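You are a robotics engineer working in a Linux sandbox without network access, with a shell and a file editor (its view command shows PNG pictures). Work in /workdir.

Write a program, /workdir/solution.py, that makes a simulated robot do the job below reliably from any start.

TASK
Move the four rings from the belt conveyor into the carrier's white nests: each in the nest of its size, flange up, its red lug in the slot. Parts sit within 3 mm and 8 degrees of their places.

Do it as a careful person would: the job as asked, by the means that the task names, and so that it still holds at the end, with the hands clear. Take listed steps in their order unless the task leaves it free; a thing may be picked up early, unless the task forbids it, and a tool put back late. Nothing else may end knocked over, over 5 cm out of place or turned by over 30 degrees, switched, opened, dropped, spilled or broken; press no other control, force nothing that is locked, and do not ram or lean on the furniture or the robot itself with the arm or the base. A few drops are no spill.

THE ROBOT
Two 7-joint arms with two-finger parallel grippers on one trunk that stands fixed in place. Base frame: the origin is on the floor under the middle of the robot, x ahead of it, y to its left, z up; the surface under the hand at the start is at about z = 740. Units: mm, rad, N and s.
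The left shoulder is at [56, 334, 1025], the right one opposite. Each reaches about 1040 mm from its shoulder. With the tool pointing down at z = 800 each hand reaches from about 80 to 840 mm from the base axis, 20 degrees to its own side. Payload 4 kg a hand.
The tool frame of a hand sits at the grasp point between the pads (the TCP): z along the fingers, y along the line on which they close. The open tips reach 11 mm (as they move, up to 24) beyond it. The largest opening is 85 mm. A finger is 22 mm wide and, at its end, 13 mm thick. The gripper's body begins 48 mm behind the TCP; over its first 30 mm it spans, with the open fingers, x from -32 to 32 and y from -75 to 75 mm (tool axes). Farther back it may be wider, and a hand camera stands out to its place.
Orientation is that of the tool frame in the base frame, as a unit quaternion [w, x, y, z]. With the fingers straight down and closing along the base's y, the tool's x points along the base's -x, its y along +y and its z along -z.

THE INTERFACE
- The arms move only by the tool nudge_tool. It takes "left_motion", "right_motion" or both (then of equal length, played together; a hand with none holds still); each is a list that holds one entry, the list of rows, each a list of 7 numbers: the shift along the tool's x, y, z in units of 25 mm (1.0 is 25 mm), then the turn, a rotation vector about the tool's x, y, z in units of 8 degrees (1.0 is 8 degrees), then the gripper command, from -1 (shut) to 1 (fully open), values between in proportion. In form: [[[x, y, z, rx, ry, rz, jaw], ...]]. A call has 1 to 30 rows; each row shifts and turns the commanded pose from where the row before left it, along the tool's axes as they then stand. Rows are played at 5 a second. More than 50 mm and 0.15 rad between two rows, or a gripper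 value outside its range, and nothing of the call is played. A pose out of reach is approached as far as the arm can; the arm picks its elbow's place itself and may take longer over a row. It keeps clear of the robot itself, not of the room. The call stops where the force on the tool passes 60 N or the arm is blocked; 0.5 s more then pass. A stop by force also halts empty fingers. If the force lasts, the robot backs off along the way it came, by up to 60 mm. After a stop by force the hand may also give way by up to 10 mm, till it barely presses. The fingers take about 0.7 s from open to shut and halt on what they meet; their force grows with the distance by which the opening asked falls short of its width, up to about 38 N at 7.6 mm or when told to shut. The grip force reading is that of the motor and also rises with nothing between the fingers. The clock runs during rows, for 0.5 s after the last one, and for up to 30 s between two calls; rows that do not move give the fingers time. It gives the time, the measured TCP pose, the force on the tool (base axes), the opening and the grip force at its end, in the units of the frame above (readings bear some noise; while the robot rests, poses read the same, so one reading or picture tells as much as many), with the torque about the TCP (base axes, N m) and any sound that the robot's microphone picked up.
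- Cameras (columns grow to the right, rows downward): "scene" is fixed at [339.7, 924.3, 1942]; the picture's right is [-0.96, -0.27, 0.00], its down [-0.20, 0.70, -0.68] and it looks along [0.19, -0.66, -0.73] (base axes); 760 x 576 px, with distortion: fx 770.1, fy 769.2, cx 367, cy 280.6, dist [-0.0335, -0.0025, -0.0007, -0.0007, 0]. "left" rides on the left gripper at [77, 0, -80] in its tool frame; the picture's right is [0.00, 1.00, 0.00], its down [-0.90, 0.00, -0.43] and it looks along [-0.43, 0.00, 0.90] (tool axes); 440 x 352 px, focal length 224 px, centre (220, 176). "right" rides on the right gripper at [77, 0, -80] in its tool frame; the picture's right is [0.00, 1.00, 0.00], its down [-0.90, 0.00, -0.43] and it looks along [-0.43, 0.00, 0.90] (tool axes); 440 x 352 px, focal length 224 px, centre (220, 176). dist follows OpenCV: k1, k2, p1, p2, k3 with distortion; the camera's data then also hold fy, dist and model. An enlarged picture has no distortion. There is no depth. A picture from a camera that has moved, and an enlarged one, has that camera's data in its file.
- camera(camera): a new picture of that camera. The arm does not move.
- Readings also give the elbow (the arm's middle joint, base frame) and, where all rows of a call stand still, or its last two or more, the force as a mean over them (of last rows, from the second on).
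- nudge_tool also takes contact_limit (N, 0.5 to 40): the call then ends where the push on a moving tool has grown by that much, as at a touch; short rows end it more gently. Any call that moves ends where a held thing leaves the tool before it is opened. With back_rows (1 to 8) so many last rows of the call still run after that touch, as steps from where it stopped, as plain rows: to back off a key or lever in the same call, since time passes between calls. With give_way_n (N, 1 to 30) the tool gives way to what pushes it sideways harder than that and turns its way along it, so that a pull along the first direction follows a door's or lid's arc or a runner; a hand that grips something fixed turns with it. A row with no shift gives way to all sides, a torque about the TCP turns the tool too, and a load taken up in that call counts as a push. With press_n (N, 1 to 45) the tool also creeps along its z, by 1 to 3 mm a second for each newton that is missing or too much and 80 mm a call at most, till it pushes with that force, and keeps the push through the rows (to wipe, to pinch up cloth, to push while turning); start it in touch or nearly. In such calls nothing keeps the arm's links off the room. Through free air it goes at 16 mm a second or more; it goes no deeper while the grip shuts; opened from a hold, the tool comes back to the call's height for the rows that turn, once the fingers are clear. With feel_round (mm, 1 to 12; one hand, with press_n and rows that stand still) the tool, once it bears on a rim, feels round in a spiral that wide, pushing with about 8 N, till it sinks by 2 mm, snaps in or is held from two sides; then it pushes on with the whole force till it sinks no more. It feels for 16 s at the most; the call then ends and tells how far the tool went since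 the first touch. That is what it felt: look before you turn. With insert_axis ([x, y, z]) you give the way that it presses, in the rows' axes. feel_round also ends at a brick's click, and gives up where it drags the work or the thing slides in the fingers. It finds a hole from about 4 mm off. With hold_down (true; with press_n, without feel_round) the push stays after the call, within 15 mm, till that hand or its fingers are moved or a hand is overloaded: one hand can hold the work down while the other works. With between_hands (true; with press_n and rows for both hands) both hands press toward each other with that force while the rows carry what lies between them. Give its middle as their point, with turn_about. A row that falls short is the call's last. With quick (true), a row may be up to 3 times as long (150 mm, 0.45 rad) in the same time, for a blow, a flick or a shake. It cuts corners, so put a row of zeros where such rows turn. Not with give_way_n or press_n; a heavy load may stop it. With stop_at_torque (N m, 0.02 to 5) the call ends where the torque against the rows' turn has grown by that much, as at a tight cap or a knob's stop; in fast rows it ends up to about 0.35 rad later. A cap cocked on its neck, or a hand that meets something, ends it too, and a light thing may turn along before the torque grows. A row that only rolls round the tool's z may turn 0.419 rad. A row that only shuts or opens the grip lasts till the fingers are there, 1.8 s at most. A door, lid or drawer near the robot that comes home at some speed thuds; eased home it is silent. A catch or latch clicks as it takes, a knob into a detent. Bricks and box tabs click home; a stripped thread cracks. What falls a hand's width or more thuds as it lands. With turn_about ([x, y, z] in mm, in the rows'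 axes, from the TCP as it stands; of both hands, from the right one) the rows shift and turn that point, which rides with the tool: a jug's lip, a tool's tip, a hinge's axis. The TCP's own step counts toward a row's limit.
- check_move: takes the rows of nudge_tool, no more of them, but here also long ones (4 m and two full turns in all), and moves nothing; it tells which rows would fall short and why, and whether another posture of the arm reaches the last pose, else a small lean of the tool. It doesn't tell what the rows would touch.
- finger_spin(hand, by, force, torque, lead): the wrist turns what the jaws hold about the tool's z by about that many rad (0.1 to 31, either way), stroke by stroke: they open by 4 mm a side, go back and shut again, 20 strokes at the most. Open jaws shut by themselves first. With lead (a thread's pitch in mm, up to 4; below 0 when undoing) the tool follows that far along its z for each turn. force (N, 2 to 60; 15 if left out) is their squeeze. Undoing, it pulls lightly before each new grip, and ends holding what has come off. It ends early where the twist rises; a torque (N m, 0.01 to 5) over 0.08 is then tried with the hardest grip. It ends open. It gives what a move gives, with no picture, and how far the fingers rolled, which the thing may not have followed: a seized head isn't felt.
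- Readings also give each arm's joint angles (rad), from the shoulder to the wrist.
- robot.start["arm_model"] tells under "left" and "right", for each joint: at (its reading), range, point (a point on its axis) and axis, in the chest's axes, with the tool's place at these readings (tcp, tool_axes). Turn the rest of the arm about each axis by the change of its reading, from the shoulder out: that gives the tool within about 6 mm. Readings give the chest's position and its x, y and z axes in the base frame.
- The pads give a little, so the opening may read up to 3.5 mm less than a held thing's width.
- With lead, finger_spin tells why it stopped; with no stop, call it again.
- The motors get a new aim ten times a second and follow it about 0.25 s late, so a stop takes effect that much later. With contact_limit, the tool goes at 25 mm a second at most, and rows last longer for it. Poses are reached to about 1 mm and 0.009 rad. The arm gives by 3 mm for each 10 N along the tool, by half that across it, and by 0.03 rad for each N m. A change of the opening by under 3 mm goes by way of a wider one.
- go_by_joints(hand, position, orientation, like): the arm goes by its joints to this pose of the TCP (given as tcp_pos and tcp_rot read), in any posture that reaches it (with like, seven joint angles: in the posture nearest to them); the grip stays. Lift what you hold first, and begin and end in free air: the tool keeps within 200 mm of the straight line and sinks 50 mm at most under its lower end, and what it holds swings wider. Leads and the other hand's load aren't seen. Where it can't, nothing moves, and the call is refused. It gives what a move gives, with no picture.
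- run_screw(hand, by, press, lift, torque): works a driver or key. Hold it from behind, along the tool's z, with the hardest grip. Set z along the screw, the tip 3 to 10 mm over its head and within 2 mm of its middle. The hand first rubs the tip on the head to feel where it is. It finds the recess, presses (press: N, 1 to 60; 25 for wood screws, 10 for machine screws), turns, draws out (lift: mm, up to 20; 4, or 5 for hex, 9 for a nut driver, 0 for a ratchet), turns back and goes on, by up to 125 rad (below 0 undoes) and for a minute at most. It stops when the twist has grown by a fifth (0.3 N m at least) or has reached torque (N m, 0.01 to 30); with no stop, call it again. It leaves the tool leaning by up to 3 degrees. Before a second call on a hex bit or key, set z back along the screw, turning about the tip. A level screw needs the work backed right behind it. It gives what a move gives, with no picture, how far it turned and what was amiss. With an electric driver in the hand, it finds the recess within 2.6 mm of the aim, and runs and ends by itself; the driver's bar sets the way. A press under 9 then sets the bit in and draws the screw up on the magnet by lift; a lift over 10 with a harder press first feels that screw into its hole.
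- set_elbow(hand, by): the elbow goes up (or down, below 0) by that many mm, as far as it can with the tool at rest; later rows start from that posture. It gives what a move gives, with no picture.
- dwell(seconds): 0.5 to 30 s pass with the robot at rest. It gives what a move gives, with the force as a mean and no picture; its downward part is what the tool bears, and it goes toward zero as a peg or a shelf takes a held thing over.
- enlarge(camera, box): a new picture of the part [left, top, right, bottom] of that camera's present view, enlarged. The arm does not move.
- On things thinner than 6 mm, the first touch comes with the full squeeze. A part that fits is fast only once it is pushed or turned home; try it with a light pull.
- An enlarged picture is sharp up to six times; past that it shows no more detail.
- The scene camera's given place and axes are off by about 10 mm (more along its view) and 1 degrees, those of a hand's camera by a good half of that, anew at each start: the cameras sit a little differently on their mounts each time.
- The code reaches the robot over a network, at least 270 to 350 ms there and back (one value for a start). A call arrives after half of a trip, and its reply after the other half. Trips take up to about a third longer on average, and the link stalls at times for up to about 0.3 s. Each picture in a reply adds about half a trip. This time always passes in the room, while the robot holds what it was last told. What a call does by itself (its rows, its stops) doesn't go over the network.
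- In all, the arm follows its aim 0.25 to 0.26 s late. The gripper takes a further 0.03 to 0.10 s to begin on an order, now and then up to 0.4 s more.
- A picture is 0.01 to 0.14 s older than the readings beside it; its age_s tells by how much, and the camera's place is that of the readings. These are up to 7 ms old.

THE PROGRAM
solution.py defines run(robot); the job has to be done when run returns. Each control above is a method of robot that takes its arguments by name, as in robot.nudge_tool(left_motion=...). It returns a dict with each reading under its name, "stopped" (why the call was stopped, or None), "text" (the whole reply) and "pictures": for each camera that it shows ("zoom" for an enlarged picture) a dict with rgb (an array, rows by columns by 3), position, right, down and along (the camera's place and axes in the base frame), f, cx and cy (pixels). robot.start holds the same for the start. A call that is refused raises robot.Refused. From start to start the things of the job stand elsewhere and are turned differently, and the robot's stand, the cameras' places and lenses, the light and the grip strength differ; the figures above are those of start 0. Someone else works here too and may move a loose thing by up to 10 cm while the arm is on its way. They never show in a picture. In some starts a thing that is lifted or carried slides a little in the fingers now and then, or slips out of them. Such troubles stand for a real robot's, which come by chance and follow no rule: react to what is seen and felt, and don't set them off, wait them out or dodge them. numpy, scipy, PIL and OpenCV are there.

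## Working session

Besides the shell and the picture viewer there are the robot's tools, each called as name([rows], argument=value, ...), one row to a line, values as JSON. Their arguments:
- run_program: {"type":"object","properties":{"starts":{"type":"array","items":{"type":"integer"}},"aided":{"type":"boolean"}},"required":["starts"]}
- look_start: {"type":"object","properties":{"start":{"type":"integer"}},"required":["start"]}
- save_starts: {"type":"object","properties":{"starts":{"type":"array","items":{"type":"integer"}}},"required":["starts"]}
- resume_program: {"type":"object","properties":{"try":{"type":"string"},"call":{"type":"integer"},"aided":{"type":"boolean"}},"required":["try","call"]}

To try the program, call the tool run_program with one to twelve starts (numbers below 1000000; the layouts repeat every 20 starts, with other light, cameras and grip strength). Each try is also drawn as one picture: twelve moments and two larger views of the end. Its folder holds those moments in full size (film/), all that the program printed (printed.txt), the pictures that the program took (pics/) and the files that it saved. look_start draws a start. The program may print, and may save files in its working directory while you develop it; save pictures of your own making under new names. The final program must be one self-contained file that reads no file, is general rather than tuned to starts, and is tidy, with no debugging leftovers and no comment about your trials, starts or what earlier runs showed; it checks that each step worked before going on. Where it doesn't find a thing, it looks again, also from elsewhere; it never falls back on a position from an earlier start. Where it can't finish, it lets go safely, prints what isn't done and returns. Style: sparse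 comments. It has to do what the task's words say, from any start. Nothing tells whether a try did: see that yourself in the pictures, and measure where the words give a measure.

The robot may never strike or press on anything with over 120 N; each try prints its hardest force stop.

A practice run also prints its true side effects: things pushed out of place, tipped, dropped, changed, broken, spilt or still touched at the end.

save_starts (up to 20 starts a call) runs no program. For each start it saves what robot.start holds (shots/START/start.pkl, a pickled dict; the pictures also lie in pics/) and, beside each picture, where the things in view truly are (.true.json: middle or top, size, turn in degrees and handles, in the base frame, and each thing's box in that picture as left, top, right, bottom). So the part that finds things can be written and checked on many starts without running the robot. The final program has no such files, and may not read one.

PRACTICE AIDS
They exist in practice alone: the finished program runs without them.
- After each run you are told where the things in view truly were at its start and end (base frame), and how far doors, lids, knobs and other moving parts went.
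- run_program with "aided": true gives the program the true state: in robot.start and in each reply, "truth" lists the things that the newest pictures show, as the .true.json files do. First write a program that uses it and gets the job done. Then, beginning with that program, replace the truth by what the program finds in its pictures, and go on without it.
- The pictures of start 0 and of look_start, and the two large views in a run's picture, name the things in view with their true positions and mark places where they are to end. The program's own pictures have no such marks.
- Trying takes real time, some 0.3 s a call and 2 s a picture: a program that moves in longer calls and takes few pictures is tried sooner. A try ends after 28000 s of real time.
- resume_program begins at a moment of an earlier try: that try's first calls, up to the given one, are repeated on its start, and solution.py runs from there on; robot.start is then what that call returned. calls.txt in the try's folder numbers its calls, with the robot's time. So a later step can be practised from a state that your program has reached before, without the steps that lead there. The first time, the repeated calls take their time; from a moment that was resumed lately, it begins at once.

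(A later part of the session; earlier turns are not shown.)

```bash
cd /workdir; ls runs; ls runs/008_start1 runs/008_start1/film; for s in 1 5 6; do echo "=== $s"; grep -n -E ">>>|left the tool|SETBACK|pick ->|load ->" runs/008_start$s/log.txt | cut -c1-260; done
```

```text
002_start4
003_start4
004_start4
005_start2
006_start4
007_start2
007_start4
008_start0
008_start1
008_start10
008_start11
008_start12
008_start13
008_start3
008_start5
008_start6
008_start7
008_start8
008_start9
runs/008_start1:
calls.txt
film
film.png
log.txt
pics
printed.txt
rec.pkl
solution.py

runs/008_start1/film:
00_0s.png
01_20s.png
02_38s.png
03_63s.png
04_85s.png
05_101s.png
06_125s.png
07_148s.png
08_177s.png
09_202s.png
10_217s.png
11_237s.png
=== 1
55:[80] pick -> None (0.1s)
74:[93] load -> None (1.4s)
88:[111] pick -> None (0.2s)
108:[128] load -> None (1.5s)
120:[142] pick -> None (0.1s)
141:[157] load -> None (1.8s)
154:[171] pick -> None (0.2s)
155:   #95 l 24r [402.7, 49.8, 809.1] F [-0.8, -0.2, 0.6] w 0.0 q [ 0.3  0.7 -0.5  1.8  0.5  0.7  2. ]  {'stopped': 'stopped in row 24 (left hand): the held thing left the tool; the commanded pose is now the measured one', 'stopped in row 24 (left hand)': 'the
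156:[177] load SETBACK it was lost on the way: stopped in row 24 (left hand): the held thing left the tool; the commanded pose is now the measured one
157:>>> largest ring: it was lost on the way: stopped in row 24 (left hand): the held thing left the tool; the commanded pose is now the measured one
193:[202] load SETBACK it is no longer where it was
194:>>> largest ring: it is no longer where it was
232:[228] load SETBACK it is no longer where it was
233:>>> largest ring: it is no longer where it was
=== 5
48:[66] pick -> None (0.1s)
49:   #33 r 27r [451.5, -200.4, 849.9] F [-0.3, 0.1, 0.5] w 0.0 q [ 0.4  0.5  0.1  1.9 -0.1  0.7 -2.2]  {'stopped': 'stopped in row 12 (right hand): the held thing left the tool; the commanded pose is now the measured one', 'stopped in row 12 (right hand)': 't
50:[69] load SETBACK it was lost on the way: stopped in row 12 (right hand): the held thing left the tool; the commanded pose is now the measured one
51:>>> smallest ring: it was lost on the way: stopped in row 12 (right hand): the held thing left the tool; the commanded pose is now the measured one
72:[89] pick -> None (0.1s)
73:   #47 r 23r [453.8, -131.5, 818.7] F [-0.6, 1.2, 1.2] w 0.1 q [ 0.4  0.6 -0.1  1.8  0.1  0.7 -1.7]  {'stopped': 'stopped in row 14 (right hand): the held thing left the tool; the commanded pose is now the measured one', 'stopped in row 14 (right hand)': 't
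74:[92] load SETBACK it was lost on the way: stopped in row 14 (right hand): the held thing left the tool; the commanded pose is now the measured one
75:>>> smallest ring: it was lost on the way: stopped in row 14 (right hand): the held thing left the tool; the commanded pose is now the measured one
144:[167] search SETBACK it isn't to be seen
145:>>> smallest ring: it isn't to be seen
159:[182] pick -> None (0.1s)
176:[199] sight SETBACK it isn't seen in the fingers
177:[199] insert SETBACK it isn't seen in the fingers
178:[199] load SETBACK it isn't seen in the fingers
179:>>> small ring: it isn't seen in the fingers
241:[272] search SETBACK it isn't to be seen
242:>>> small ring: it isn't to be seen
303:[340] search SETBACK it isn't to be seen
304:>>> small ring: it isn't to be seen
318:[356] pick -> None (0.1s)
347:[379] load -> None (2.0s)
360:[396] pick -> None (0.2s)
432:[442] insert SETBACK it doesn't go into its nest
433:[442] load SETBACK it doesn't go into its nest
434:>>> largest ring: it doesn't go into its nest
=== 6
57:[74] pick -> None (0.1s)
76:[88] load -> None (1.4s)
90:[107] pick -> None (0.2s)
118:[126] load -> None (1.9s)
137:[149] pick -> None (0.1s)
159:[168] load -> None (4.0s)
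173:[188] pick -> None (0.1s)
174:   #107 l 28r [454.9, 15.3, 848.2] F [0.1, 0.0, 0.6] w 0.0 q [ 0.5  0.7 -0.3  1.6  0.2  0.9  1.5]  {'stopped': 'stopped in row 21 (left hand): the held thing left the tool; the commanded pose is now the measured one', 'stopped in row 21 (left hand)': 'the 
175:[193] load SETBACK it was lost on the way: stopped in row 21 (left hand): the held thing left the tool; the commanded pose is now the measured one
176:>>> largest ring: it was lost on the way: stopped in row 21 (left hand): the held thing left the tool; the commanded pose is now the measured one
232:[252] search SETBACK the right hand didn't arrive: the hand fell short
233:>>> largest ring: the right hand didn't arrive: the hand fell short
332:[336] search SETBACK it isn't to be seen
333:>>> largest ring: it isn't to be seen
```

```bash
cd /workdir; for s in 8 9 11 13; do echo "=== $s"; grep -n -E ">>>|left the tool|SETBACK|pick ->|load ->" runs/008_start$s/log.txt | cut -c1-260; done
```

```text
=== 8
63:[89] pick -> None (0.1s)
64:   #44 r 30r [601.4, -213.2, 851.6] F [0.0, 1.2, -0.1] w 0.0 q [ 0.   0.8 -0.4  1.5  0.4  0.9  2.1]  {'stopped': 'stopped in row 10 (right hand): the held thing left the tool; the commanded pose is now the measured one', 'stopped in row 10 (right hand)': 't
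65:[92] load SETBACK it was lost on the way: stopped in row 10 (right hand): the held thing left the tool; the commanded pose is now the measured one
66:>>> smallest ring: it was lost on the way: stopped in row 10 (right hand): the held thing left the tool; the commanded pose is now the measured one
104:[124] pick -> None (0.2s)
132:[145] load -> None (1.7s)
146:[166] pick -> None (0.2s)
165:[181] load -> None (1.9s)
177:[194] pick -> None (0.1s)
178:   #107 l 22r [556.7, 1.7, 854.7] F [1.0, 0.9, 0.9] w 0.0 q [ 0.6  0.7  0.   1.6 -0.1  0.5  0.1]  {'stopped': 'stopped in row 13 (left hand): the held thing left the tool; the commanded pose is now the measured one', 'stopped in row 13 (left hand)': 'the h
179:[197] load SETBACK it was lost on the way: stopped in row 13 (left hand): the held thing left the tool; the commanded pose is now the measured one
180:>>> large ring: it was lost on the way: stopped in row 13 (left hand): the held thing left the tool; the commanded pose is now the measured one
204:[215] pick -> None (0.1s)
223:[230] load -> None (1.3s)
236:[242] pick -> None (0.2s)
255:[257] load -> None (1.6s)
=== 9
65:[78] pick -> None (0.1s)
66:   #45 r 23r [416.7, -241.6, 852.6] F [0.1, 1.3, 0.8] w 0.1 q [ 0.4  0.4  0.3  2.1 -0.2  0.7 -0.9]  {'stopped': 'stopped in row 9 (right hand): the held thing left the tool; the commanded pose is now the measured one', 'stopped in row 9 (right hand)': 'the 
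67:[81] load SETBACK it was lost on the way: stopped in row 9 (right hand): the held thing left the tool; the commanded pose is now the measured one
68:>>> smallest ring: it was lost on the way: stopped in row 9 (right hand): the held thing left the tool; the commanded pose is now the measured one
135:[152] search SETBACK it isn't to be seen
136:>>> smallest ring: it isn't to be seen
203:[221] search SETBACK it isn't to be seen
204:>>> smallest ring: it isn't to be seen
219:[240] pick -> None (0.1s)
221:   #132 l 14r [401.7, -148.1, 811.7] F [0.4, 0.6, -0.1] w 0.0 q [ 1.3  1.   0.8  1.3 -0.7  1.2 -2. ]  {'stopped': 'stopped in row 14 (left hand): the held thing left the tool; the commanded pose is now the measured one', 'stopped in row 14 (left hand)': 't
222:[251] load SETBACK it was lost on the way: stopped in row 14 (left hand): the held thing left the tool; the commanded pose is now the measured one
223:>>> small ring: it was lost on the way: stopped in row 14 (left hand): the held thing left the tool; the commanded pose is now the measured one
285:[328] search SETBACK it isn't to be seen
286:>>> small ring: it isn't to be seen
351:[397] search SETBACK it isn't to be seen
352:>>> small ring: it isn't to be seen
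367:[415] pick -> None (0.1s)
386:[428] load -> None (1.3s)
401:[441] pick -> None (0.1s)
420:[457] load -> None (1.8s)
=== 11
58:[77] pick -> None (0.2s)
59:   #41 r 29r [652.1, -412.0, 867.1] F [0.0, -0.6, -0.3] w 0.1 q [-0.4  0.9 -0.5  1.2  0.5  1.2 -0. ]  {'stopped': 'stopped in row 8 (right hand): the held thing left the tool; the commanded pose is now the measured one', 'stopped in row 8 (right hand)': 'th
60:[79] load SETBACK it was lost on the way: stopped in row 8 (right hand): the held thing left the tool; the commanded pose is now the measured one
61:>>> smallest ring: it was lost on the way: stopped in row 8 (right hand): the held thing left the tool; the commanded pose is now the measured one
85:[95] pick -> None (0.1s)
86:   #56 r 29r [555.2, -202.9, 867.7] F [-1.1, 2.1, -0.1] w 0.0 q [-0.1  0.7 -0.5  1.5  0.4  1.  -0.4]  {'stopped': 'stopped in row 20 (right hand): the held thing left the tool; the commanded pose is now the measured one', 'stopped in row 20 (right hand)': '
87:[100] load SETBACK it was lost on the way: stopped in row 20 (right hand): the held thing left the tool; the commanded pose is now the measured one
88:>>> smallest ring: it was lost on the way: stopped in row 20 (right hand): the held thing left the tool; the commanded pose is now the measured one
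140:[152] search SETBACK the left hand didn't arrive: the hand fell short
141:>>> smallest ring: the left hand didn't arrive: the hand fell short
155:[166] pick -> None (0.1s)
175:[188] load -> None (1.8s)
188:[207] pick -> None (0.1s)
189:   #115 r 26r [555.3, 17.1, 851.3] F [-1.5, 1.1, -0.1] w 0.1 q [ 0.7  0.9  0.1  1.2 -0.1  1.1 -2.1]  {'stopped': 'stopped in row 23 (right hand): the held thing left the tool; the commanded pose is now the measured one', 'stopped in row 23 (right hand)': '
190:[213] load SETBACK it was lost on the way: stopped in row 23 (right hand): the held thing left the tool; the commanded pose is now the measured one
191:>>> large ring: it was lost on the way: stopped in row 23 (right hand): the held thing left the tool; the commanded pose is now the measured one
226:[252] load SETBACK it is no longer where it was
227:>>> large ring: it is no longer where it was
251:[279] load SETBACK it is no longer where it was
252:>>> large ring: it is no longer where it was
266:[299] pick -> None (0.1s)
318:[337] load -> None (3.4s)
=== 13
57:[81] pick -> None (0.2s)
62:[90] sight SETBACK it isn't seen in the fingers
63:[90] insert SETBACK it isn't seen in the fingers
64:[90] load SETBACK it isn't seen in the fingers
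65:>>> smallest ring: it isn't seen in the fingers
66:   #43 r 2r [405.1, 50.6, 811.3] F [-0.1, 0.0, 0.2] w 0.0 q [ 1.   0.8  0.3  1.6 -0.3  0.8 -1.1]  {'stopped': 'stopped in row 1 (right hand): the held thing left the tool; the commanded pose is now the measured one', 'stopped in row 1 (right hand)': 'the he
165:[201] search SETBACK it isn't to be seen
166:>>> smallest ring: it isn't to be seen
253:[280] search SETBACK it isn't to be seen
254:>>> smallest ring: it isn't to be seen
268:[296] pick -> None (0.2s)
269:   #156 l 26r [467.7, 186.2, 851.9] F [0.7, 0.6, 0.1] w 0.2 q [ 0.5  0.5  0.2  1.8 -0.2  0.8 -2.2]  {'stopped': 'stopped in row 8 (left hand): the held thing left the tool; the commanded pose is now the measured one', 'stopped in row 8 (left hand)': 'the h
270:[298] load SETBACK it was lost on the way: stopped in row 8 (left hand): the held thing left the tool; the commanded pose is now the measured one
271:>>> small ring: it was lost on the way: stopped in row 8 (left hand): the held thing left the tool; the commanded pose is now the measured one
354:[372] search SETBACK it isn't to be seen
355:>>> small ring: it isn't to be seen
434:[450] search SETBACK it isn't to be seen
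435:>>> small ring: it isn't to be seen
449:[469] pick -> None (0.1s)
469:[489] load -> None (1.5s)
482:[506] pick -> None (0.2s)
483:   #273 r 21r [405.6, -49.5, 812.3] F [0.3, 0.0, 0.0] w 0.0 q [ 0.7  0.6  0.1  1.8 -0.1  0.7  2.5]  {'stopped': 'stopped in row 21 (right hand): the held thing left the tool; the commanded pose is now the measured one', 'stopped in row 21 (right hand)': 't
484:[512] load SETBACK it was lost on the way: stopped in row 21 (right hand): the held thing left the tool; the commanded pose is now the measured one
485:>>> largest ring: it was lost on the way: stopped in row 21 (right hand): the held thing left the tool; the commanded pose is now the measured one
```

```bash
cd /workdir; for s in 0 1 5 6 8 9 11 13; do echo "=== $s"; awk '/plan ->/{p=$0} /pick ->/{print p; f=1} /sight ->/{if(f){print "    ", $0; f=0}}' runs/008_start$s/log.txt | cut -c1-200; done
```

```text
=== 0
[69] plan -> (0.0, 'right', 0, 0, 19, 8) (0.0s)
     [83] sight -> ((0.2,-0.6,4.7 yaw 0.1 tilt 0.7), (504.5,-48.9,763.2 yaw -0.1 tilt 0.1)) (0.2s)
[101] plan -> (4.0, 'left', 0, -12, 19, 8) (0.1s)
     [116] sight -> ((1.1,0.1,4.6 yaw -0.1 tilt 11.2), (504.7,-249.9,762.0 yaw 89.8 tilt 0.1)) (0.2s)
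[137] plan -> (0.0, 'left', 0, 0, 19, 8) (0.0s)
     [148] sight -> ((0.0,-0.0,2.9 yaw -0.0 tilt 0.6), (504.7,49.4,761.9 yaw -90.0 tilt 0.0)) (0.2s)
[173] plan -> (1.5, 'right', -30, 0, 19, 8) (0.1s)
     [187] sight -> ((0.3,-0.9,0.8 yaw -30.7 tilt 0.8), (504.6,-149.8,763.1 yaw 179.9 tilt 0.0)) (0.3s)
=== 1
[74] plan -> (0.0, 'right', 0, 0, 19, 8) (0.0s)
     [84] sight -> ((-0.1,-0.0,3.7 yaw -0.5 tilt 0.9), (404.3,150.6,761.5 yaw -0.1 tilt 0.1)) (0.2s)
[103] plan -> (0.0, 'left', 0, 0, 19, 8) (0.0s)
     [119] sight -> ((-0.4,-0.1,2.4 yaw 6.1 tilt 1.4), (404.9,-49.7,762.3 yaw 89.8 tilt 0.0)) (0.2s)
[135] plan -> (0.0, 'left', 0, 0, 19, 8) (0.0s)
     [148] sight -> ((-0.5,-0.0,3.7 yaw 0.4 tilt 0.8), (405.2,249.5,762.7 yaw -90.5 tilt 0.1)) (0.2s)
[162] plan -> (0.0, 'left', 0, 0, 19, 8) (0.0s)
=== 5
[58] plan -> (0.0, 'right', 0, 0, 19, 8) (0.0s)
[81] plan -> (3.95, 'right', 15, 0, 15, 8) (0.1s)
[174] plan -> (0.75, 'left', -15, 0, 19, 8) (0.0s)
     [191] sight -> ((1.2,-0.7,0.7 yaw -13.2 tilt 14.6), (454.8,-198.4,763.3 yaw 89.2 tilt 0.0)) (0.2s)
[347] plan -> (0.0, 'right', 0, 0, 19, 8) (0.0s)
     [365] sight -> ((0.3,-0.3,4.4 yaw 0.4 tilt 0.6), (454.5,100.8,760.9 yaw -89.7 tilt 0.0)) (0.2s)
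[387] plan -> (0.75, 'right', -15, 0, 19, 8) (0.0s)
     [401] sight -> ((-1.6,0.1,7.0 yaw -12.3 tilt 4.4), (455.2,-100.0,758.8 yaw -179.5 tilt 0.1)) (0.2s)
=== 6
[67] plan -> (0.0, 'right', 0, 0, 19, 8) (0.0s)
     [79] sight -> ((-0.6,0.6,4.2 yaw -0.0 tilt 0.9), (455.4,99.7,762.4 yaw -0.1 tilt 0.1)) (0.2s)
[98] plan -> (0.0, 'left', 0, 0, 19, 8) (0.0s)
     [113] sight -> ((-0.0,0.1,5.5 yaw 0.1 tilt 0.6), (455.5,-99.7,762.0 yaw 90.6 tilt 0.0)) (0.2s)
[141] plan -> (11.2, 'right', 0, -12, 10, 8) (0.8s)
     [160] sight -> ((1.6,0.9,11.0 yaw 3.3 tilt 10.1), (454.8,199.5,761.6 yaw -90.0 tilt 0.1)) (0.3s)
[180] plan -> (0.0, 'left', 0, 0, 19, 8) (0.0s)
=== 8
[82] plan -> (2.75, 'right', -15, -6, 19, 8) (0.1s)
[117] plan -> (0.75, 'right', -15, 0, 19, 8) (0.0s)
     [132] sight -> ((0.2,-0.0,2.6 yaw -14.8 tilt 0.5), (555.0,100.5,762.5 yaw 0.0 tilt 0.1)) (0.2s)
[157] plan -> (2.0, 'left', 0, 6, 19, 8) (0.1s)
     [172] sight -> ((-0.6,0.4,4.2 yaw 0.0 tilt 6.4), (556.0,-100.1,761.6 yaw 90.1 tilt 0.0)) (0.2s)
[187] plan -> (9.2, 'left', 0, 18, 15, 8) (0.1s)
[208] plan -> (0.0, 'left', 0, 0, 19, 8) (0.1s)
     [220] sight -> ((-0.5,0.5,3.0 yaw 0.1 tilt 0.5), (554.7,200.0,762.9 yaw -89.7 tilt 0.1)) (0.2s)
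[233] plan -> (0.75, 'left', 15, 0, 19, 8) (0.1s)
     [248] sight -> ((-0.2,0.4,2.1 yaw 15.0 tilt 0.4), (555.5,-0.1,762.0 yaw -179.7 tilt 0.1)) (0.2s)
=== 9
[71] plan -> (0.0, 'right', 0, 0, 19, 8) (0.0s)
[232] plan -> (0.0, 'left', 0, 0, 19, 8) (0.1s)
[406] plan -> (0.0, 'left', 0, 0, 19, 8) (0.0s)
     [420] sight -> ((1.0,0.1,2.9 yaw -0.6 tilt 0.6), (404.7,149.5,762.7 yaw -90.1 tilt 0.0)) (0.2s)
[432] plan -> (0.0, 'left', 0, 0, 19, 8) (0.1s)
     [448] sight -> ((-0.1,0.1,1.0 yaw 0.1 tilt 0.7), (405.2,-49.8,763.5 yaw 179.8 tilt 0.0)) (0.2s)
=== 11
[69] plan -> (0.0, 'right', 0, 0, 19, 8) (0.1s)
[88] plan -> (0.0, 'right', 0, 0, 19, 8) (0.0s)
[159] plan -> (9.2, 'left', 0, -18, 15, 8) (0.3s)
     [178] sight -> ((2.2,0.1,7.7 yaw 4.0 tilt 15.9), (554.6,-251.0,762.8 yaw 90.7 tilt 0.2)) (0.2s)
[199] plan -> (0.0, 'right', 0, 0, 19, 8) (0.0s)
[291] plan -> (6.25, 'right', -45, -12, 19, 8) (0.2s)
     [310] sight -> ((-0.3,-0.1,2.6 yaw -51.5 tilt 9.9), (555.0,-149.8,762.1 yaw 179.5 tilt 0.1)) (0.3s)
=== 13
[74] plan -> (1.5, 'right', -30, 0, 19, 8) (0.1s)
[288] plan -> (0.75, 'left', -15, 0, 19, 8) (0.0s)
[462] plan -> (0.75, 'right', 15, 0, 19, 8) (0.0s)
     [480] sight -> ((0.1,-0.7,1.5 yaw 16.3 tilt 0.9), (404.0,151.3,763.0 yaw -90.5 tilt 0.1)) (0.2s)
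[496] plan -> (0.0, 'right', 0, 0, 19, 8) (0.0s)
```

```bash
cd /workdir; sed -n 159,182p runs/008_start5/log.txt | cut -c1-330; echo; sed -n 360,436p runs/008_start5/log.txt | cut -c1-330
```

```text
[182] pick -> None (0.1s)
   #96 l 30r [457.4, -184.2, 850.9] F [0.4, 0.3, 0.7] w 43.0 q [ 1.2  1.   0.7  0.9 -0.6  1.3 -1.8]  
   #97 l 4r [456.7, -198.8, 812.3] F [-0.2, -2.3, 2.7] w 43.0 q [ 1.2  1.1  0.7  0.9 -0.6  1.3 -1.9]  
      truth [('smallest', [462.0, -150.0, 775.0], 113.0, 158), ('small lu', [457.0, -196.0, 795.0], 89.0, 15), ('large lu', [637.0, -122.0, 817.0], 86.0, 0), ('largest ', [609.0, -27.0, 817.0], 129.0, 0)]
[191] see_ring -> (455.2,-200.5,811.6 yaw 89.0 tilt 14.6) (0.1s)
[191] sight -> ((1.2,-0.7,0.7 yaw -13.2 tilt 14.6), (454.8,-198.4,763.3 yaw 89.2 tilt 0.0)) (0.2s)
   #99 l 2r [456.6, -197.6, 803.7] F [-0.2, -0.1, -0.6] w 43.0 q [ 1.1  1.   0.6  1.1 -0.8  1.1 -1.7]  
      truth [('smallest', [465.0, -141.0, 776.0], 138.0, 152), ('small lu', [457.0, -195.0, 786.0], 89.0, 10), ('large lu', [637.0, -122.0, 817.0], 86.0, 0), ('largest ', [609.0, -27.0, 817.0], 129.0, 0)]
[194] see_ring -> (455.0,-200.0,801.8 yaw 89.3 tilt 10.8) (0.1s)
[194] sight -> ((2.7,-1.2,0.7 yaw -12.4 tilt 25.2), (455.4,-199.2,762.5 yaw 90.0 tilt 0.0)) (0.2s)
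   #101 l 2r [456.3, -196.3, 803.9] F [0.0, 0.9, -0.6] w 43.0 q [ 1.   1.   0.4  1.3 -1.   1.  -1.5]  
      truth [('smallest', [465.0, -141.0, 776.0], 138.0, 152), ('small lu', [457.0, -196.0, 785.0], 90.0, 1), ('large lu', [637.0, -122.0, 817.0], 86.0, 0), ('largest ', [609.0, -27.0, 817.0], 129.0, 0)]
[196] see_ring -> (455.4,-199.6,802.1 yaw 90.1 tilt 0.3) (0.1s)
[196] sight -> ((3.1,-1.3,0.9 yaw -12.6 tilt 25.4), (455.4,-199.2,762.5 yaw 90.0 tilt 0.0)) (0.2s)
   #103 l 8r [454.9, -196.1, 788.5] F [-3.9, -0.9, 7.5] w 43.0 q [ 0.9  1.   0.4  1.3 -1.   0.9 -1.5] 14 
      truth [('smallest', [465.0, -141.0, 776.0], 138.0, 152), ('small lu', [455.0, -197.0, 771.0], 90.0, 2), ('large lu', [637.0, -122.0, 817.0], 86.0, 0), ('largest ', [609.0, -27.0, 817.0], 129.0, 0)]
[199] see_ring -> None (0.2s)
[199] sight SETBACK it isn't seen in the fingers
[199] insert SETBACK it isn't seen in the fingers
[199] load SETBACK it isn't seen in the fingers
>>> small ring: it isn't seen in the fingers
   #105 l 2r [458.0, -193.2, 814.3] F [-0.2, 0.6, -0.7] w 43.0 q [ 0.9  0.9  0.4  1.3 -0.9  1.  -1.5]  
   #107 l 24r [295.5, 606.7, 983.3] F [1.5, 0.4, -0.3] w 43.0 q [-0.2  0.3  0.9  1.9 -0.2  1.1  0.7]  
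   #108 r 11r [421.1, -195.8, 990.5] F [0.2, 0.0, 0.2] w 85.2 q [ 0.   0.3 -0.4  1.8  0.1  1.1 -0.5]  

[396] pick -> None (0.2s)
   #207 r 19r [456.5, -98.5, 816.7] F [-2.0, -1.7, 11.2] w 54.7 q [ 0.   0.8 -0.8  1.8  0.7  0.9  1.7]  
      truth [('smallest', [465.0, -144.0, 776.0], 138.0, 160), ('large lu', [454.0, 99.0, 769.0], -90.0, 0), ('largest ', [453.0, -100.0, 795.0], 178.0, 5)]
[401] see_ring -> (454.4,-99.8,807.2 yaw 178.3 tilt 4.8) (0.2s)
[401] sight -> ((-1.6,0.1,7.0 yaw -12.3 tilt 4.4), (455.2,-100.0,758.8 yaw -179.5 tilt 0.1)) (0.2s)
   #209 r 2r [456.7, -100.6, 816.4] F [-4.4, -2.7, 30.7] w 54.7 q [ 0.   0.9 -0.8  1.7  0.7  1.   1.8]  
      truth [('smallest', [466.0, -144.0, 776.0], 139.0, 158), ('large lu', [454.0, 99.0, 769.0], -90.0, 0), ('largest ', [453.0, -101.0, 795.0], 180.0, 1)]
[403] see_ring -> (455.2,-101.0,809.3 yaw -179.7 tilt 1.2) (0.1s)
[403] sight -> ((-1.4,0.0,7.2 yaw -12.4 tilt 4.5), (455.3,-100.3,760.9 yaw -179.7 tilt 0.0)) (0.2s)
   #211 r 2r [454.7, -91.6, 818.1] F [-10.9, 4.1, 47.1] w 54.7 q [ 0.   0.9 -0.8  1.7  0.7  1.   1.8]  
      truth [('smallest', [465.0, -140.0, 779.0], 137.0, 173), ('large lu', [454.0, 99.0, 769.0], -90.0, 0), ('largest ', [451.0, -92.0, 795.0], 179.0, 1)]
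[405] see_ring -> (453.0,-91.6,810.6 yaw 179.9 tilt 0.9) (0.1s)
[405] sight -> ((-1.4,0.1,7.2 yaw -12.0 tilt 4.6), (455.2,-99.5,762.1 yaw -179.6 tilt 0.0)) (0.2s)
   #213 r 3r [457.6, -100.1, 815.1] F [0.7, -0.6, -0.6] w 54.7 q [ 0.   0.9 -0.8  1.7  0.7  1.   1.8]  {'stopped': 'stopped in row 3 (right hand): the force on the tool passed its limit at 63 N (the readings are from after the stop); the commanded pose is now the measured one', 'stops so far': '1, the hardest at 63 N', 'stopped 
      truth [('smallest', [470.0, -154.0, 769.0], 128.0, 180), ('large lu', [455.0, 99.0, 769.0], -90.0, 0), ('largest ', [453.0, -98.0, 794.0], 180.0, 0)]
[408] see_ring -> (455.8,-100.0,808.3 yaw -179.9 tilt 0.4) (0.1s)
[408] sight -> ((-1.5,-0.1,7.6 yaw -12.1 tilt 4.5), (455.8,-101.5,760.9 yaw -179.5 tilt 0.1)) (0.2s)
   #215 r 2r [456.9, -101.1, 806.7] F [0.0, -0.4, -0.2] w 54.7 q [ 0.   0.9 -0.8  1.7  0.7  1.   1.8]  {'stops so far': '1, the hardest at 63 N'}
   #216 r 7r [457.4, -99.3, 805.3] F [0.2, 0.9, 1.8] w 54.7 q [ 0.   0.9 -0.8  1.7  0.7  1.   1.8] 14 {'stopped': "stopped in row 6 (right hand): the force on the tool changed by as much as was asked; the commanded pose now lies on the row's line, as far along as the tool got", 'stops so far': '1, the hardest at 63 N', 'stopped 
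      truth [('smallest', [470.0, -154.0, 769.0], 128.0, 179), ('large lu', [455.0, 99.0, 769.0], -90.0, 0), ('largest ', [454.0, -100.0, 783.0], -180.0, 0)]
[412] see_ring -> (455.8,-99.9,797.8 yaw -179.4 tilt 0.7) (0.1s)
[412] sight -> ((-1.4,-0.1,7.8 yaw -12.2 tilt 4.5), (455.0,-99.9,761.5 yaw -179.6 tilt 0.1)) (0.2s)
   #218 r 2r [456.5, -100.7, 814.5] F [0.4, -0.1, -0.4] w 54.7 q [-0.   0.9 -0.8  1.7  0.7  1.   1.9]  {'stops so far': '1, the hardest at 63 N'}
      truth [('smallest', [470.0, -154.0, 769.0], 128.0, 180), ('large lu', [455.0, 99.0, 769.0], -90.0, 0), ('largest ', [453.0, -100.0, 792.0], -180.0, 1)]
[414] see_ring -> (455.2,-100.3,807.3 yaw -179.5 tilt 0.3) (0.1s)
[414] sight -> ((-1.5,-0.1,7.7 yaw -12.1 tilt 4.5), (455.5,-100.4,761.9 yaw -179.5 tilt 0.1)) (0.2s)
   #220 r 2r [457.3, -101.6, 808.4] F [-0.8, 0.9, -0.9] w 54.7 q [ 0.   0.9 -0.8  1.7  0.7  1.   1.8]  {'stops so far': '1, the hardest at 63 N'}
      truth [('smallest', [470.0, -154.0, 769.0], 128.0, 180), ('large lu', [455.0, 99.0, 769.0], -90.0, 0), ('largest ', [453.0, -101.0, 785.0], -180.0, 1)]
[416] see_ring -> (455.4,-100.6,800.8 yaw -179.3 tilt 0.1) (0.1s)
[416] sight -> ((-1.4,-0.1,7.9 yaw -12.2 tilt 4.6), (455.5,-99.7,762.2 yaw -179.6 tilt 0.1)) (0.2s)
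   #222 r 1r [456.4, -101.0, 809.0] F [0.1, 1.2, -0.9] w 54.7 q [ 0.   0.9 -0.8  1.7  0.7  1.   1.8]  {'stops so far': '1, the hardest at 63 N'}
      truth [('smallest', [470.0, -154.0, 769.0], 128.0, 180), ('large lu', [455.0, 99.0, 769.0], -90.0, 0), ('largest ', [453.0, -101.0, 786.0], 180.0, 1)]
[418] see_ring -> (455.3,-100.4,801.1 yaw -179.8 tilt 0.1) (0.1s)
[418] sight -> ((-1.4,-0.1,7.7 yaw -12.1 tilt 4.5), (455.3,-99.5,761.6 yaw -179.5 tilt 0.1)) (0.2s)
   #224 r 1r [457.0, -99.4, 808.0] F [0.1, 0.4, 0.1] w 54.7 q [-0.   0.9 -0.8  1.7  0.7  1.   1.8]  {'stops so far': '1, the hardest at 63 N'}
      truth [('smallest', [470.0, -154.0, 769.0], 128.0, 180), ('large lu', [455.0, 99.0, 769.0], -90.0, 0), ('largest ', [453.0, -99.0, 786.0], 180.0, 1)]
[420] see_ring -> (454.9,-99.2,800.5 yaw -179.4 tilt 0.2) (0.1s)
[420] sight -> ((-1.5,-0.1,7.7 yaw -12.2 tilt 4.5), (454.6,-100.2,761.5 yaw -179.5 tilt 0.1)) (0.2s)
   #226 r 1r [456.4, -99.8, 807.6] F [0.8, 0.2, -0.8] w 54.7 q [-0.   0.9 -0.8  1.7  0.7  1.   1.8]  {'stops so far': '1, the hardest at 63 N'}
   #227 r 7r [458.2, -98.2, 805.1] F [-0.3, -0.3, 1.5] w 54.7 q [ 0.   0.9 -0.8  1.7  0.7  1.   1.8] 14 {'stopped': "stopped in row 6 (right hand): the force on the tool changed by as much as was asked; the commanded pose now lies on the row's line, as far along as the tool got", 'stops so far': '1, the hardest at 63 N', 'stoppe
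      truth [('smallest', [470.0, -154.0, 769.0], 128.0, 180), ('large lu', [455.0, 99.0, 769.0], -90.0, 0), ('largest ', [455.0, -99.0, 783.0], 180.0, 0)]
[424] see_ring -> (456.9,-98.7,797.7 yaw -179.2 tilt 0.5) (0.1s)
[424] sight -> ((-1.4,-0.1,7.8 yaw -12.4 tilt 4.5), (455.6,-99.6,761.4 yaw -179.5 tilt 0.1)) (0.2s)
   #229 r 2r [458.7, -99.9, 815.0] F [0.9, 0.1, -0.4] w 54.7 q [ 0.   0.9 -0.8  1.7  0.7  1.   1.8]  {'stops so far': '1, the hardest at 63 N'}
      truth [('smallest', [470.0, -154.0, 769.0], 128.0, 180), ('large lu', [455.0, 99.0, 769.0], -90.0, 0), ('largest ', [454.0, -100.0, 792.0], 180.0, 0)]
[426] see_ring -> (456.5,-99.7,807.7 yaw -179.4 tilt 0.4) (0.1s)
[426] sight -> ((-1.5,-0.1,7.7 yaw -12.2 tilt 4.5), (455.4,-99.9,761.8 yaw -179.6 tilt 0.1)) (0.2s)
   #231 r 2r [454.9, -99.8, 808.6] F [-0.5, -0.2, -0.6] w 54.7 q [-0.   0.9 -0.8  1.7  0.7  1.   1.8]  {'stops so far': '1, the hardest at 63 N'}
      truth [('smallest', [470.0, -154.0, 769.0], 128.0, 180), ('large lu', [455.0, 99.0, 769.0], -90.0, 0), ('largest ', [452.0, -100.0, 786.0], 180.0, 1)]
[428] see_ring -> (454.5,-100.1,801.1 yaw -179.6 tilt 0.2) (0.1s)
[428] sight -> ((-1.5,-0.1,7.7 yaw -12.1 tilt 4.5), (455.4,-100.1,761.6 yaw -179.6 tilt 0.1)) (0.2s)
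   #233 r 1r [455.8, -100.5, 806.6] F [0.4, -0.2, -0.6] w 54.7 q [ 0.   0.9 -0.8  1.7  0.7  1.   1.8]  {'stops so far': '1, the hardest at 63 N'}
      truth [('smallest', [470.0, -154.0, 769.0], 128.0, 180), ('large lu', [455.0, 99.0, 769.0], -90.0, 0), ('largest ', [453.0, -100.0, 785.0], 180.0, 1)]
[430] see_ring -> (454.7,-100.2,800.0 yaw -179.5 tilt 0.2) (0.2s)
[430] sight -> ((-1.5,-0.1,7.7 yaw -12.2 tilt 4.5), (455.2,-100.2,761.8 yaw -179.5 tilt 0.1)) (0.3s)
   #235 r 7r [457.6, -99.4, 804.2] F [0.0, 0.1, -1.0] w 54.7 q [ 0.   0.9 -0.8  1.7  0.7  1.   1.8] 14 {'stopped': "stopped in row 6 (right hand): the force on the tool changed by as much as was asked; the commanded pose now lies on the row's line, as far along as the tool got", 'stops so far': '1, the hardest at 63 N', 'stopped
      truth [('smallest', [471.0, -155.0, 769.0], 128.0, 180), ('large lu', [455.0, 99.0, 769.0], -90.0, 0), ('largest ', [454.0, -99.0, 783.0], 180.0, 0)]
[433] see_ring -> (456.0,-99.9,796.9 yaw -179.5 tilt 0.4) (0.1s)
[433] sight -> ((-1.5,-0.1,7.6 yaw -12.3 tilt 4.5), (455.6,-100.4,760.9 yaw -179.6 tilt 0.1)) (0.2s)
   #237 r 2r [456.1, -100.1, 815.9] F [0.2, -0.1, -0.2] w 54.7 q [-0.   0.9 -0.8  1.7  0.7  1.   1.8]  {'stops so far': '1, the hardest at 63 N'}
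      truth [('smallest', [471.0, -155.0, 769.0], 128.0, 180), ('large lu', [455.0, 99.0, 769.0], -90.0, 0), ('largest ', [453.0, -100.0, 793.0], 180.0, 0)]
[435] see_ring -> (455.1,-100.0,808.2 yaw -179.8 tilt 0.1) (0.1s)
[435] sight -> ((-1.4,-0.1,7.8 yaw -12.1 tilt 4.5), (455.5,-99.5,761.6 yaw -179.6 tilt 0.1)) (0.2s)
   #239 r 2r [456.6, -100.5, 806.3] F [0.3, -0.5, -0.9] w 54.7 q [ 0.   0.9 -0.8  1.7  0.7  1.   1.8]  {'stops so far': '1, the hardest at 63 N'}
      truth [('smallest', [471.0, -155.0, 769.0], 128.0, 180), ('large lu', [455.0, 99.0, 769.0], -90.0, 0), ('largest ', [452.0, -100.0, 785.0], 180.0, 0)]
[437] see_ring -> (455.1,-100.2,799.9 yaw -180.0 tilt 0.2) (0.1s)
[437] sight -> ((-1.5,-0.2,7.6 yaw -11.8 tilt 4.5), (455.7,-100.2,761.6 yaw -179.5 tilt 0.1)) (0.2s)
   #241 r 7r [456.8, -99.8, 803.7] F [0.3, -0.8, 1.1] w 54.7 q [ 0.   0.9 -0.8  1.7  0.7  1.   1.8] 14 {'stopped': "stopped in row 5 (right hand): the force on the tool changed by as much as was asked; the commanded pose now lies on the row's line, as far along as the tool got", 'stops so far': '1, the hardest at 63 N', 'stopped
      truth [('smallest', [471.0, -154.0, 769.0], 128.0, 179), ('large lu', [455.0, 99.0, 769.0], -90.0, 0), ('largest ', [453.0, -99.0, 782.0], 180.0, 0)]
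[440] see_ring -> (455.3,-100.2,796.5 yaw -179.5 tilt 0.3) (0.1s)
[440] sight -> ((-1.4,-0.1,7.8 yaw -12.2 tilt 4.5), (455.2,-100.5,761.0 yaw -179.6 tilt 0.1)) (0.2s)
   #243 r 2r [457.8, -101.0, 815.8] F [0.5, 0.1, 0.1] w 54.7 q [ 0.   0.9 -0.8  1.7  0.7  1.   1.8]  {'stops so far': '1, the hardest at 63 N'}
[442] insert SETBACK it doesn't go into its nest
[442] load SETBACK it doesn't go into its nest
>>> largest ring: it doesn't go into its nest
   #244 r 2r [459.1, -99.6, 845.1] F [0.1, 0.4, -0.5] w 54.7 q [-0.   0.8 -0.9  1.7  0.6  1.1  1.9]  {'stops so far': '1, the hardest at 63 N'}
   #246 r 24r [418.7, -100.3, 990.0] F [0.2, 0.0, -0.5] w 85.0 q [ 0.4  0.3 -0.2  1.6  0.1  1.2 -0.6]  {'stops so far': '1, the hardest at 63 N'}
```

```bash
cd /workdir; ls runs/008_start9/pics | head -80 | tr '\n' ' '; echo; grep -n "truth" runs/008_start9/log.txt | sed -n '8,14p;40,42p' | cut -c1-300; for s in 1 6 11 13; do echo $s; grep "truth" runs/008_start$s/log.txt | tail -3 | cut -c1-300; done; cat /tmp/mont.py
```

```text
000_left.json 000_left.png 000_right.json 000_right.png 000_scene.json 000_scene.png 004_left.json 004_left.png 007_left.json 007_left.png 009_left.json 009_left.png 012_left.json 012_left.png 014_left.json 014_left.png 017_left.json 017_left.png 020_left.json 020_left.png 021_zoom.json 021_zoom.png 022_zoom.json 022_zoom.png 023_zoom.json 023_zoom.png 026_left.json 026_left.png 030_right.json 030_right.png 032_right.json 032_right.png 035_right.json 035_right.png 037_right.json 037_right.png 038_zoom.json 038_zoom.png 041_right.json 041_right.png 043_right.json 043_right.png 044_zoom.json 044_zoom.png 045_zoom.json 045_zoom.png 048_right.json 048_right.png 049_zoom.json 049_zoom.png 052_zoom.json 052_zoom.png 059_scene.json 059_scene.png 061_right.json 061_right.png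 063_right.json 063_right.png 066_right.json 066_right.png 070_left.json 070_left.png 074_right.json 074_right.png 076_right.json 076_right.png 080_left.json 080_left.png 081_zoom.json 081_zoom.png 084_left.json 084_left.png 086_left.json 086_left.png 087_zoom.json 087_zoom.png 088_zoom.json 088_zoom.png 092_right.json 092_right.png 
61:      truth [('smallest', [551.0, -244.0, 817.0], -49.0, 0), ('small lu', [555.0, 294.0, 817.0], -161.0, 0), ('large lu', [571.0, -57.0, 817.0], -82.0, 0), ('largest ', [574.0, 138.0, 817.0], -50.0, 0)]
101:      truth [('smallest', [341.0, -261.0, 757.0], -102.0, 84), ('small lu', [555.0, 294.0, 817.0], -161.0, 0), ('large lu', [571.0, -57.0, 817.0], -82.0, 0), ('largest ', [574.0, 138.0, 817.0], -50.0, 0)]
110:      truth [('smallest', [341.0, -261.0, 757.0], -102.0, 84), ('small lu', [555.0, 294.0, 817.0], -161.0, 0), ('large lu', [571.0, -57.0, 817.0], -82.0, 0), ('largest ', [574.0, 138.0, 817.0], -50.0, 0)]
113:      truth [('smallest', [341.0, -261.0, 757.0], -102.0, 84), ('small lu', [555.0, 294.0, 817.0], -161.0, 0), ('large lu', [571.0, -57.0, 817.0], -82.0, 0), ('largest ', [574.0, 138.0, 817.0], -50.0, 0)]
132:      truth [('smallest', [341.0, -261.0, 757.0], -102.0, 84), ('small lu', [555.0, 294.0, 817.0], -161.0, 0), ('large lu', [571.0, -57.0, 817.0], -82.0, 0), ('largest ', [574.0, 138.0, 817.0], -50.0, 0)]
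141:      truth [('smallest', [341.0, -261.0, 757.0], -102.0, 84), ('small lu', [555.0, 294.0, 817.0], -161.0, 0), ('largest ', [574.0, 138.0, 817.0], -50.0, 0)]
151:      truth [('smallest', [341.0, -261.0, 757.0], -102.0, 84), ('small lu', [555.0, 294.0, 817.0], -161.0, 0), ('largest ', [574.0, 138.0, 817.0], -50.0, 0)]
1
      truth [('smallest', [407.0, 150.0, 769.0], 0.0, 0), ('small lu', [404.0, -49.0, 769.0], 90.0, 0), ('large lu', [405.0, 249.0, 769.0], -90.0, 0), ('largest ', [398.0, 90.0, 776.0], -157.0, 19)]
      truth [('smallest', [407.0, 150.0, 769.0], 0.0, 0), ('small lu', [404.0, -49.0, 769.0], 90.0, 0), ('large lu', [405.0, 249.0, 769.0], -90.0, 0), ('largest ', [398.0, 90.0, 776.0], -157.0, 19)]
      truth [('smallest', [407.0, 150.0, 769.0], 0.0, 0), ('small lu', [404.0, -49.0, 769.0], 90.0, 0), ('large lu', [405.0, 249.0, 769.0], -90.0, 0), ('largest ', [398.0, 90.0, 776.0], -157.0, 19)]
6
      truth [('smallest', [457.0, 100.0, 769.0], 0.0, 0), ('small lu', [455.0, -99.0, 769.0], 90.0, 0), ('large lu', [455.0, 198.0, 769.0], -91.0, 0), ('largest ', [460.0, -45.0, 776.0], -68.0, 16)]
      truth [('smallest', [457.0, 100.0, 769.0], 0.0, 0), ('small lu', [455.0, -99.0, 769.0], 90.0, 0), ('large lu', [455.0, 198.0, 769.0], -91.0, 0), ('largest ', [460.0, -45.0, 776.0], -68.0, 16)]
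      truth [('smallest', [457.0, 100.0, 769.0], 0.0, 0), ('small lu', [455.0, -99.0, 769.0], 90.0, 0), ('large lu', [455.0, 198.0, 769.0], -91.0, 0), ('largest ', [460.0, -45.0, 776.0], -68.0, 16)]
11
      truth [('smallest', [565.0, -389.0, 757.0], -122.0, 180), ('small lu', [555.0, -248.0, 769.0], 90.0, 0), ('large lu', [554.0, -92.0, 775.0], -75.0, 16), ('largest ', [554.0, -149.0, 785.0], 178.0, 1)]
      truth [('smallest', [565.0, -389.0, 757.0], -122.0, 180), ('small lu', [555.0, -248.0, 769.0], 90.0, 0), ('large lu', [554.0, -92.0, 775.0], -75.0, 16), ('largest ', [554.0, -150.0, 769.0], 178.0, 0)]
      truth [('smallest', [565.0, -389.0, 757.0], -122.0, 180), ('small lu', [555.0, -248.0, 769.0], 90.0, 0), ('large lu', [554.0, -92.0, 775.0], -75.0, 16), ('largest ', [554.0, -150.0, 769.0], 179.0, 0)]
13
      truth [('smallest', [372.0, 73.0, 773.0], 33.0, 61), ('small lu', [546.0, 153.0, 820.0], 15.0, 84), ('large lu', [404.0, 149.0, 769.0], -90.0, 0), ('largest ', [404.0, -50.0, 769.0], 179.0, 0)]
      truth [('smallest', [372.0, 73.0, 773.0], 33.0, 61), ('small lu', [546.0, 153.0, 820.0], 15.0, 84), ('large lu', [404.0, 149.0, 769.0], -90.0, 0), ('largest ', [404.0, -50.0, 769.0], 179.0, 0)]
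      truth [('smallest', [372.0, 73.0, 773.0], 33.0, 61), ('small lu', [546.0, 153.0, 820.0], 15.0, 84), ('large lu', [404.0, 149.0, 769.0], -90.0, 0), ('largest ', [404.0, -50.0, 769.0], 179.0, 0)]
import sys
from PIL import Image, ImageDraw
def mont(files,out,cols=4,w=440,h=352):
    rows=(len(files)+cols-1)//cols
    im=Image.new('RGB',(cols*w,rows*h))
    for i,f in enumerate(files):
        a=Image.open(f).convert('RGB'); a.thumbnail((w,h))
        ImageDraw.Draw(a).text((2,2),f.split('/')[-1],fill=(255,255,0))
        im.paste(a,((i%cols)*w,(i//cols)*h))
    im.save(out)
if __name__=='__main__': mont(sys.argv[3:],sys.argv[1],int(sys.argv[2]))
```

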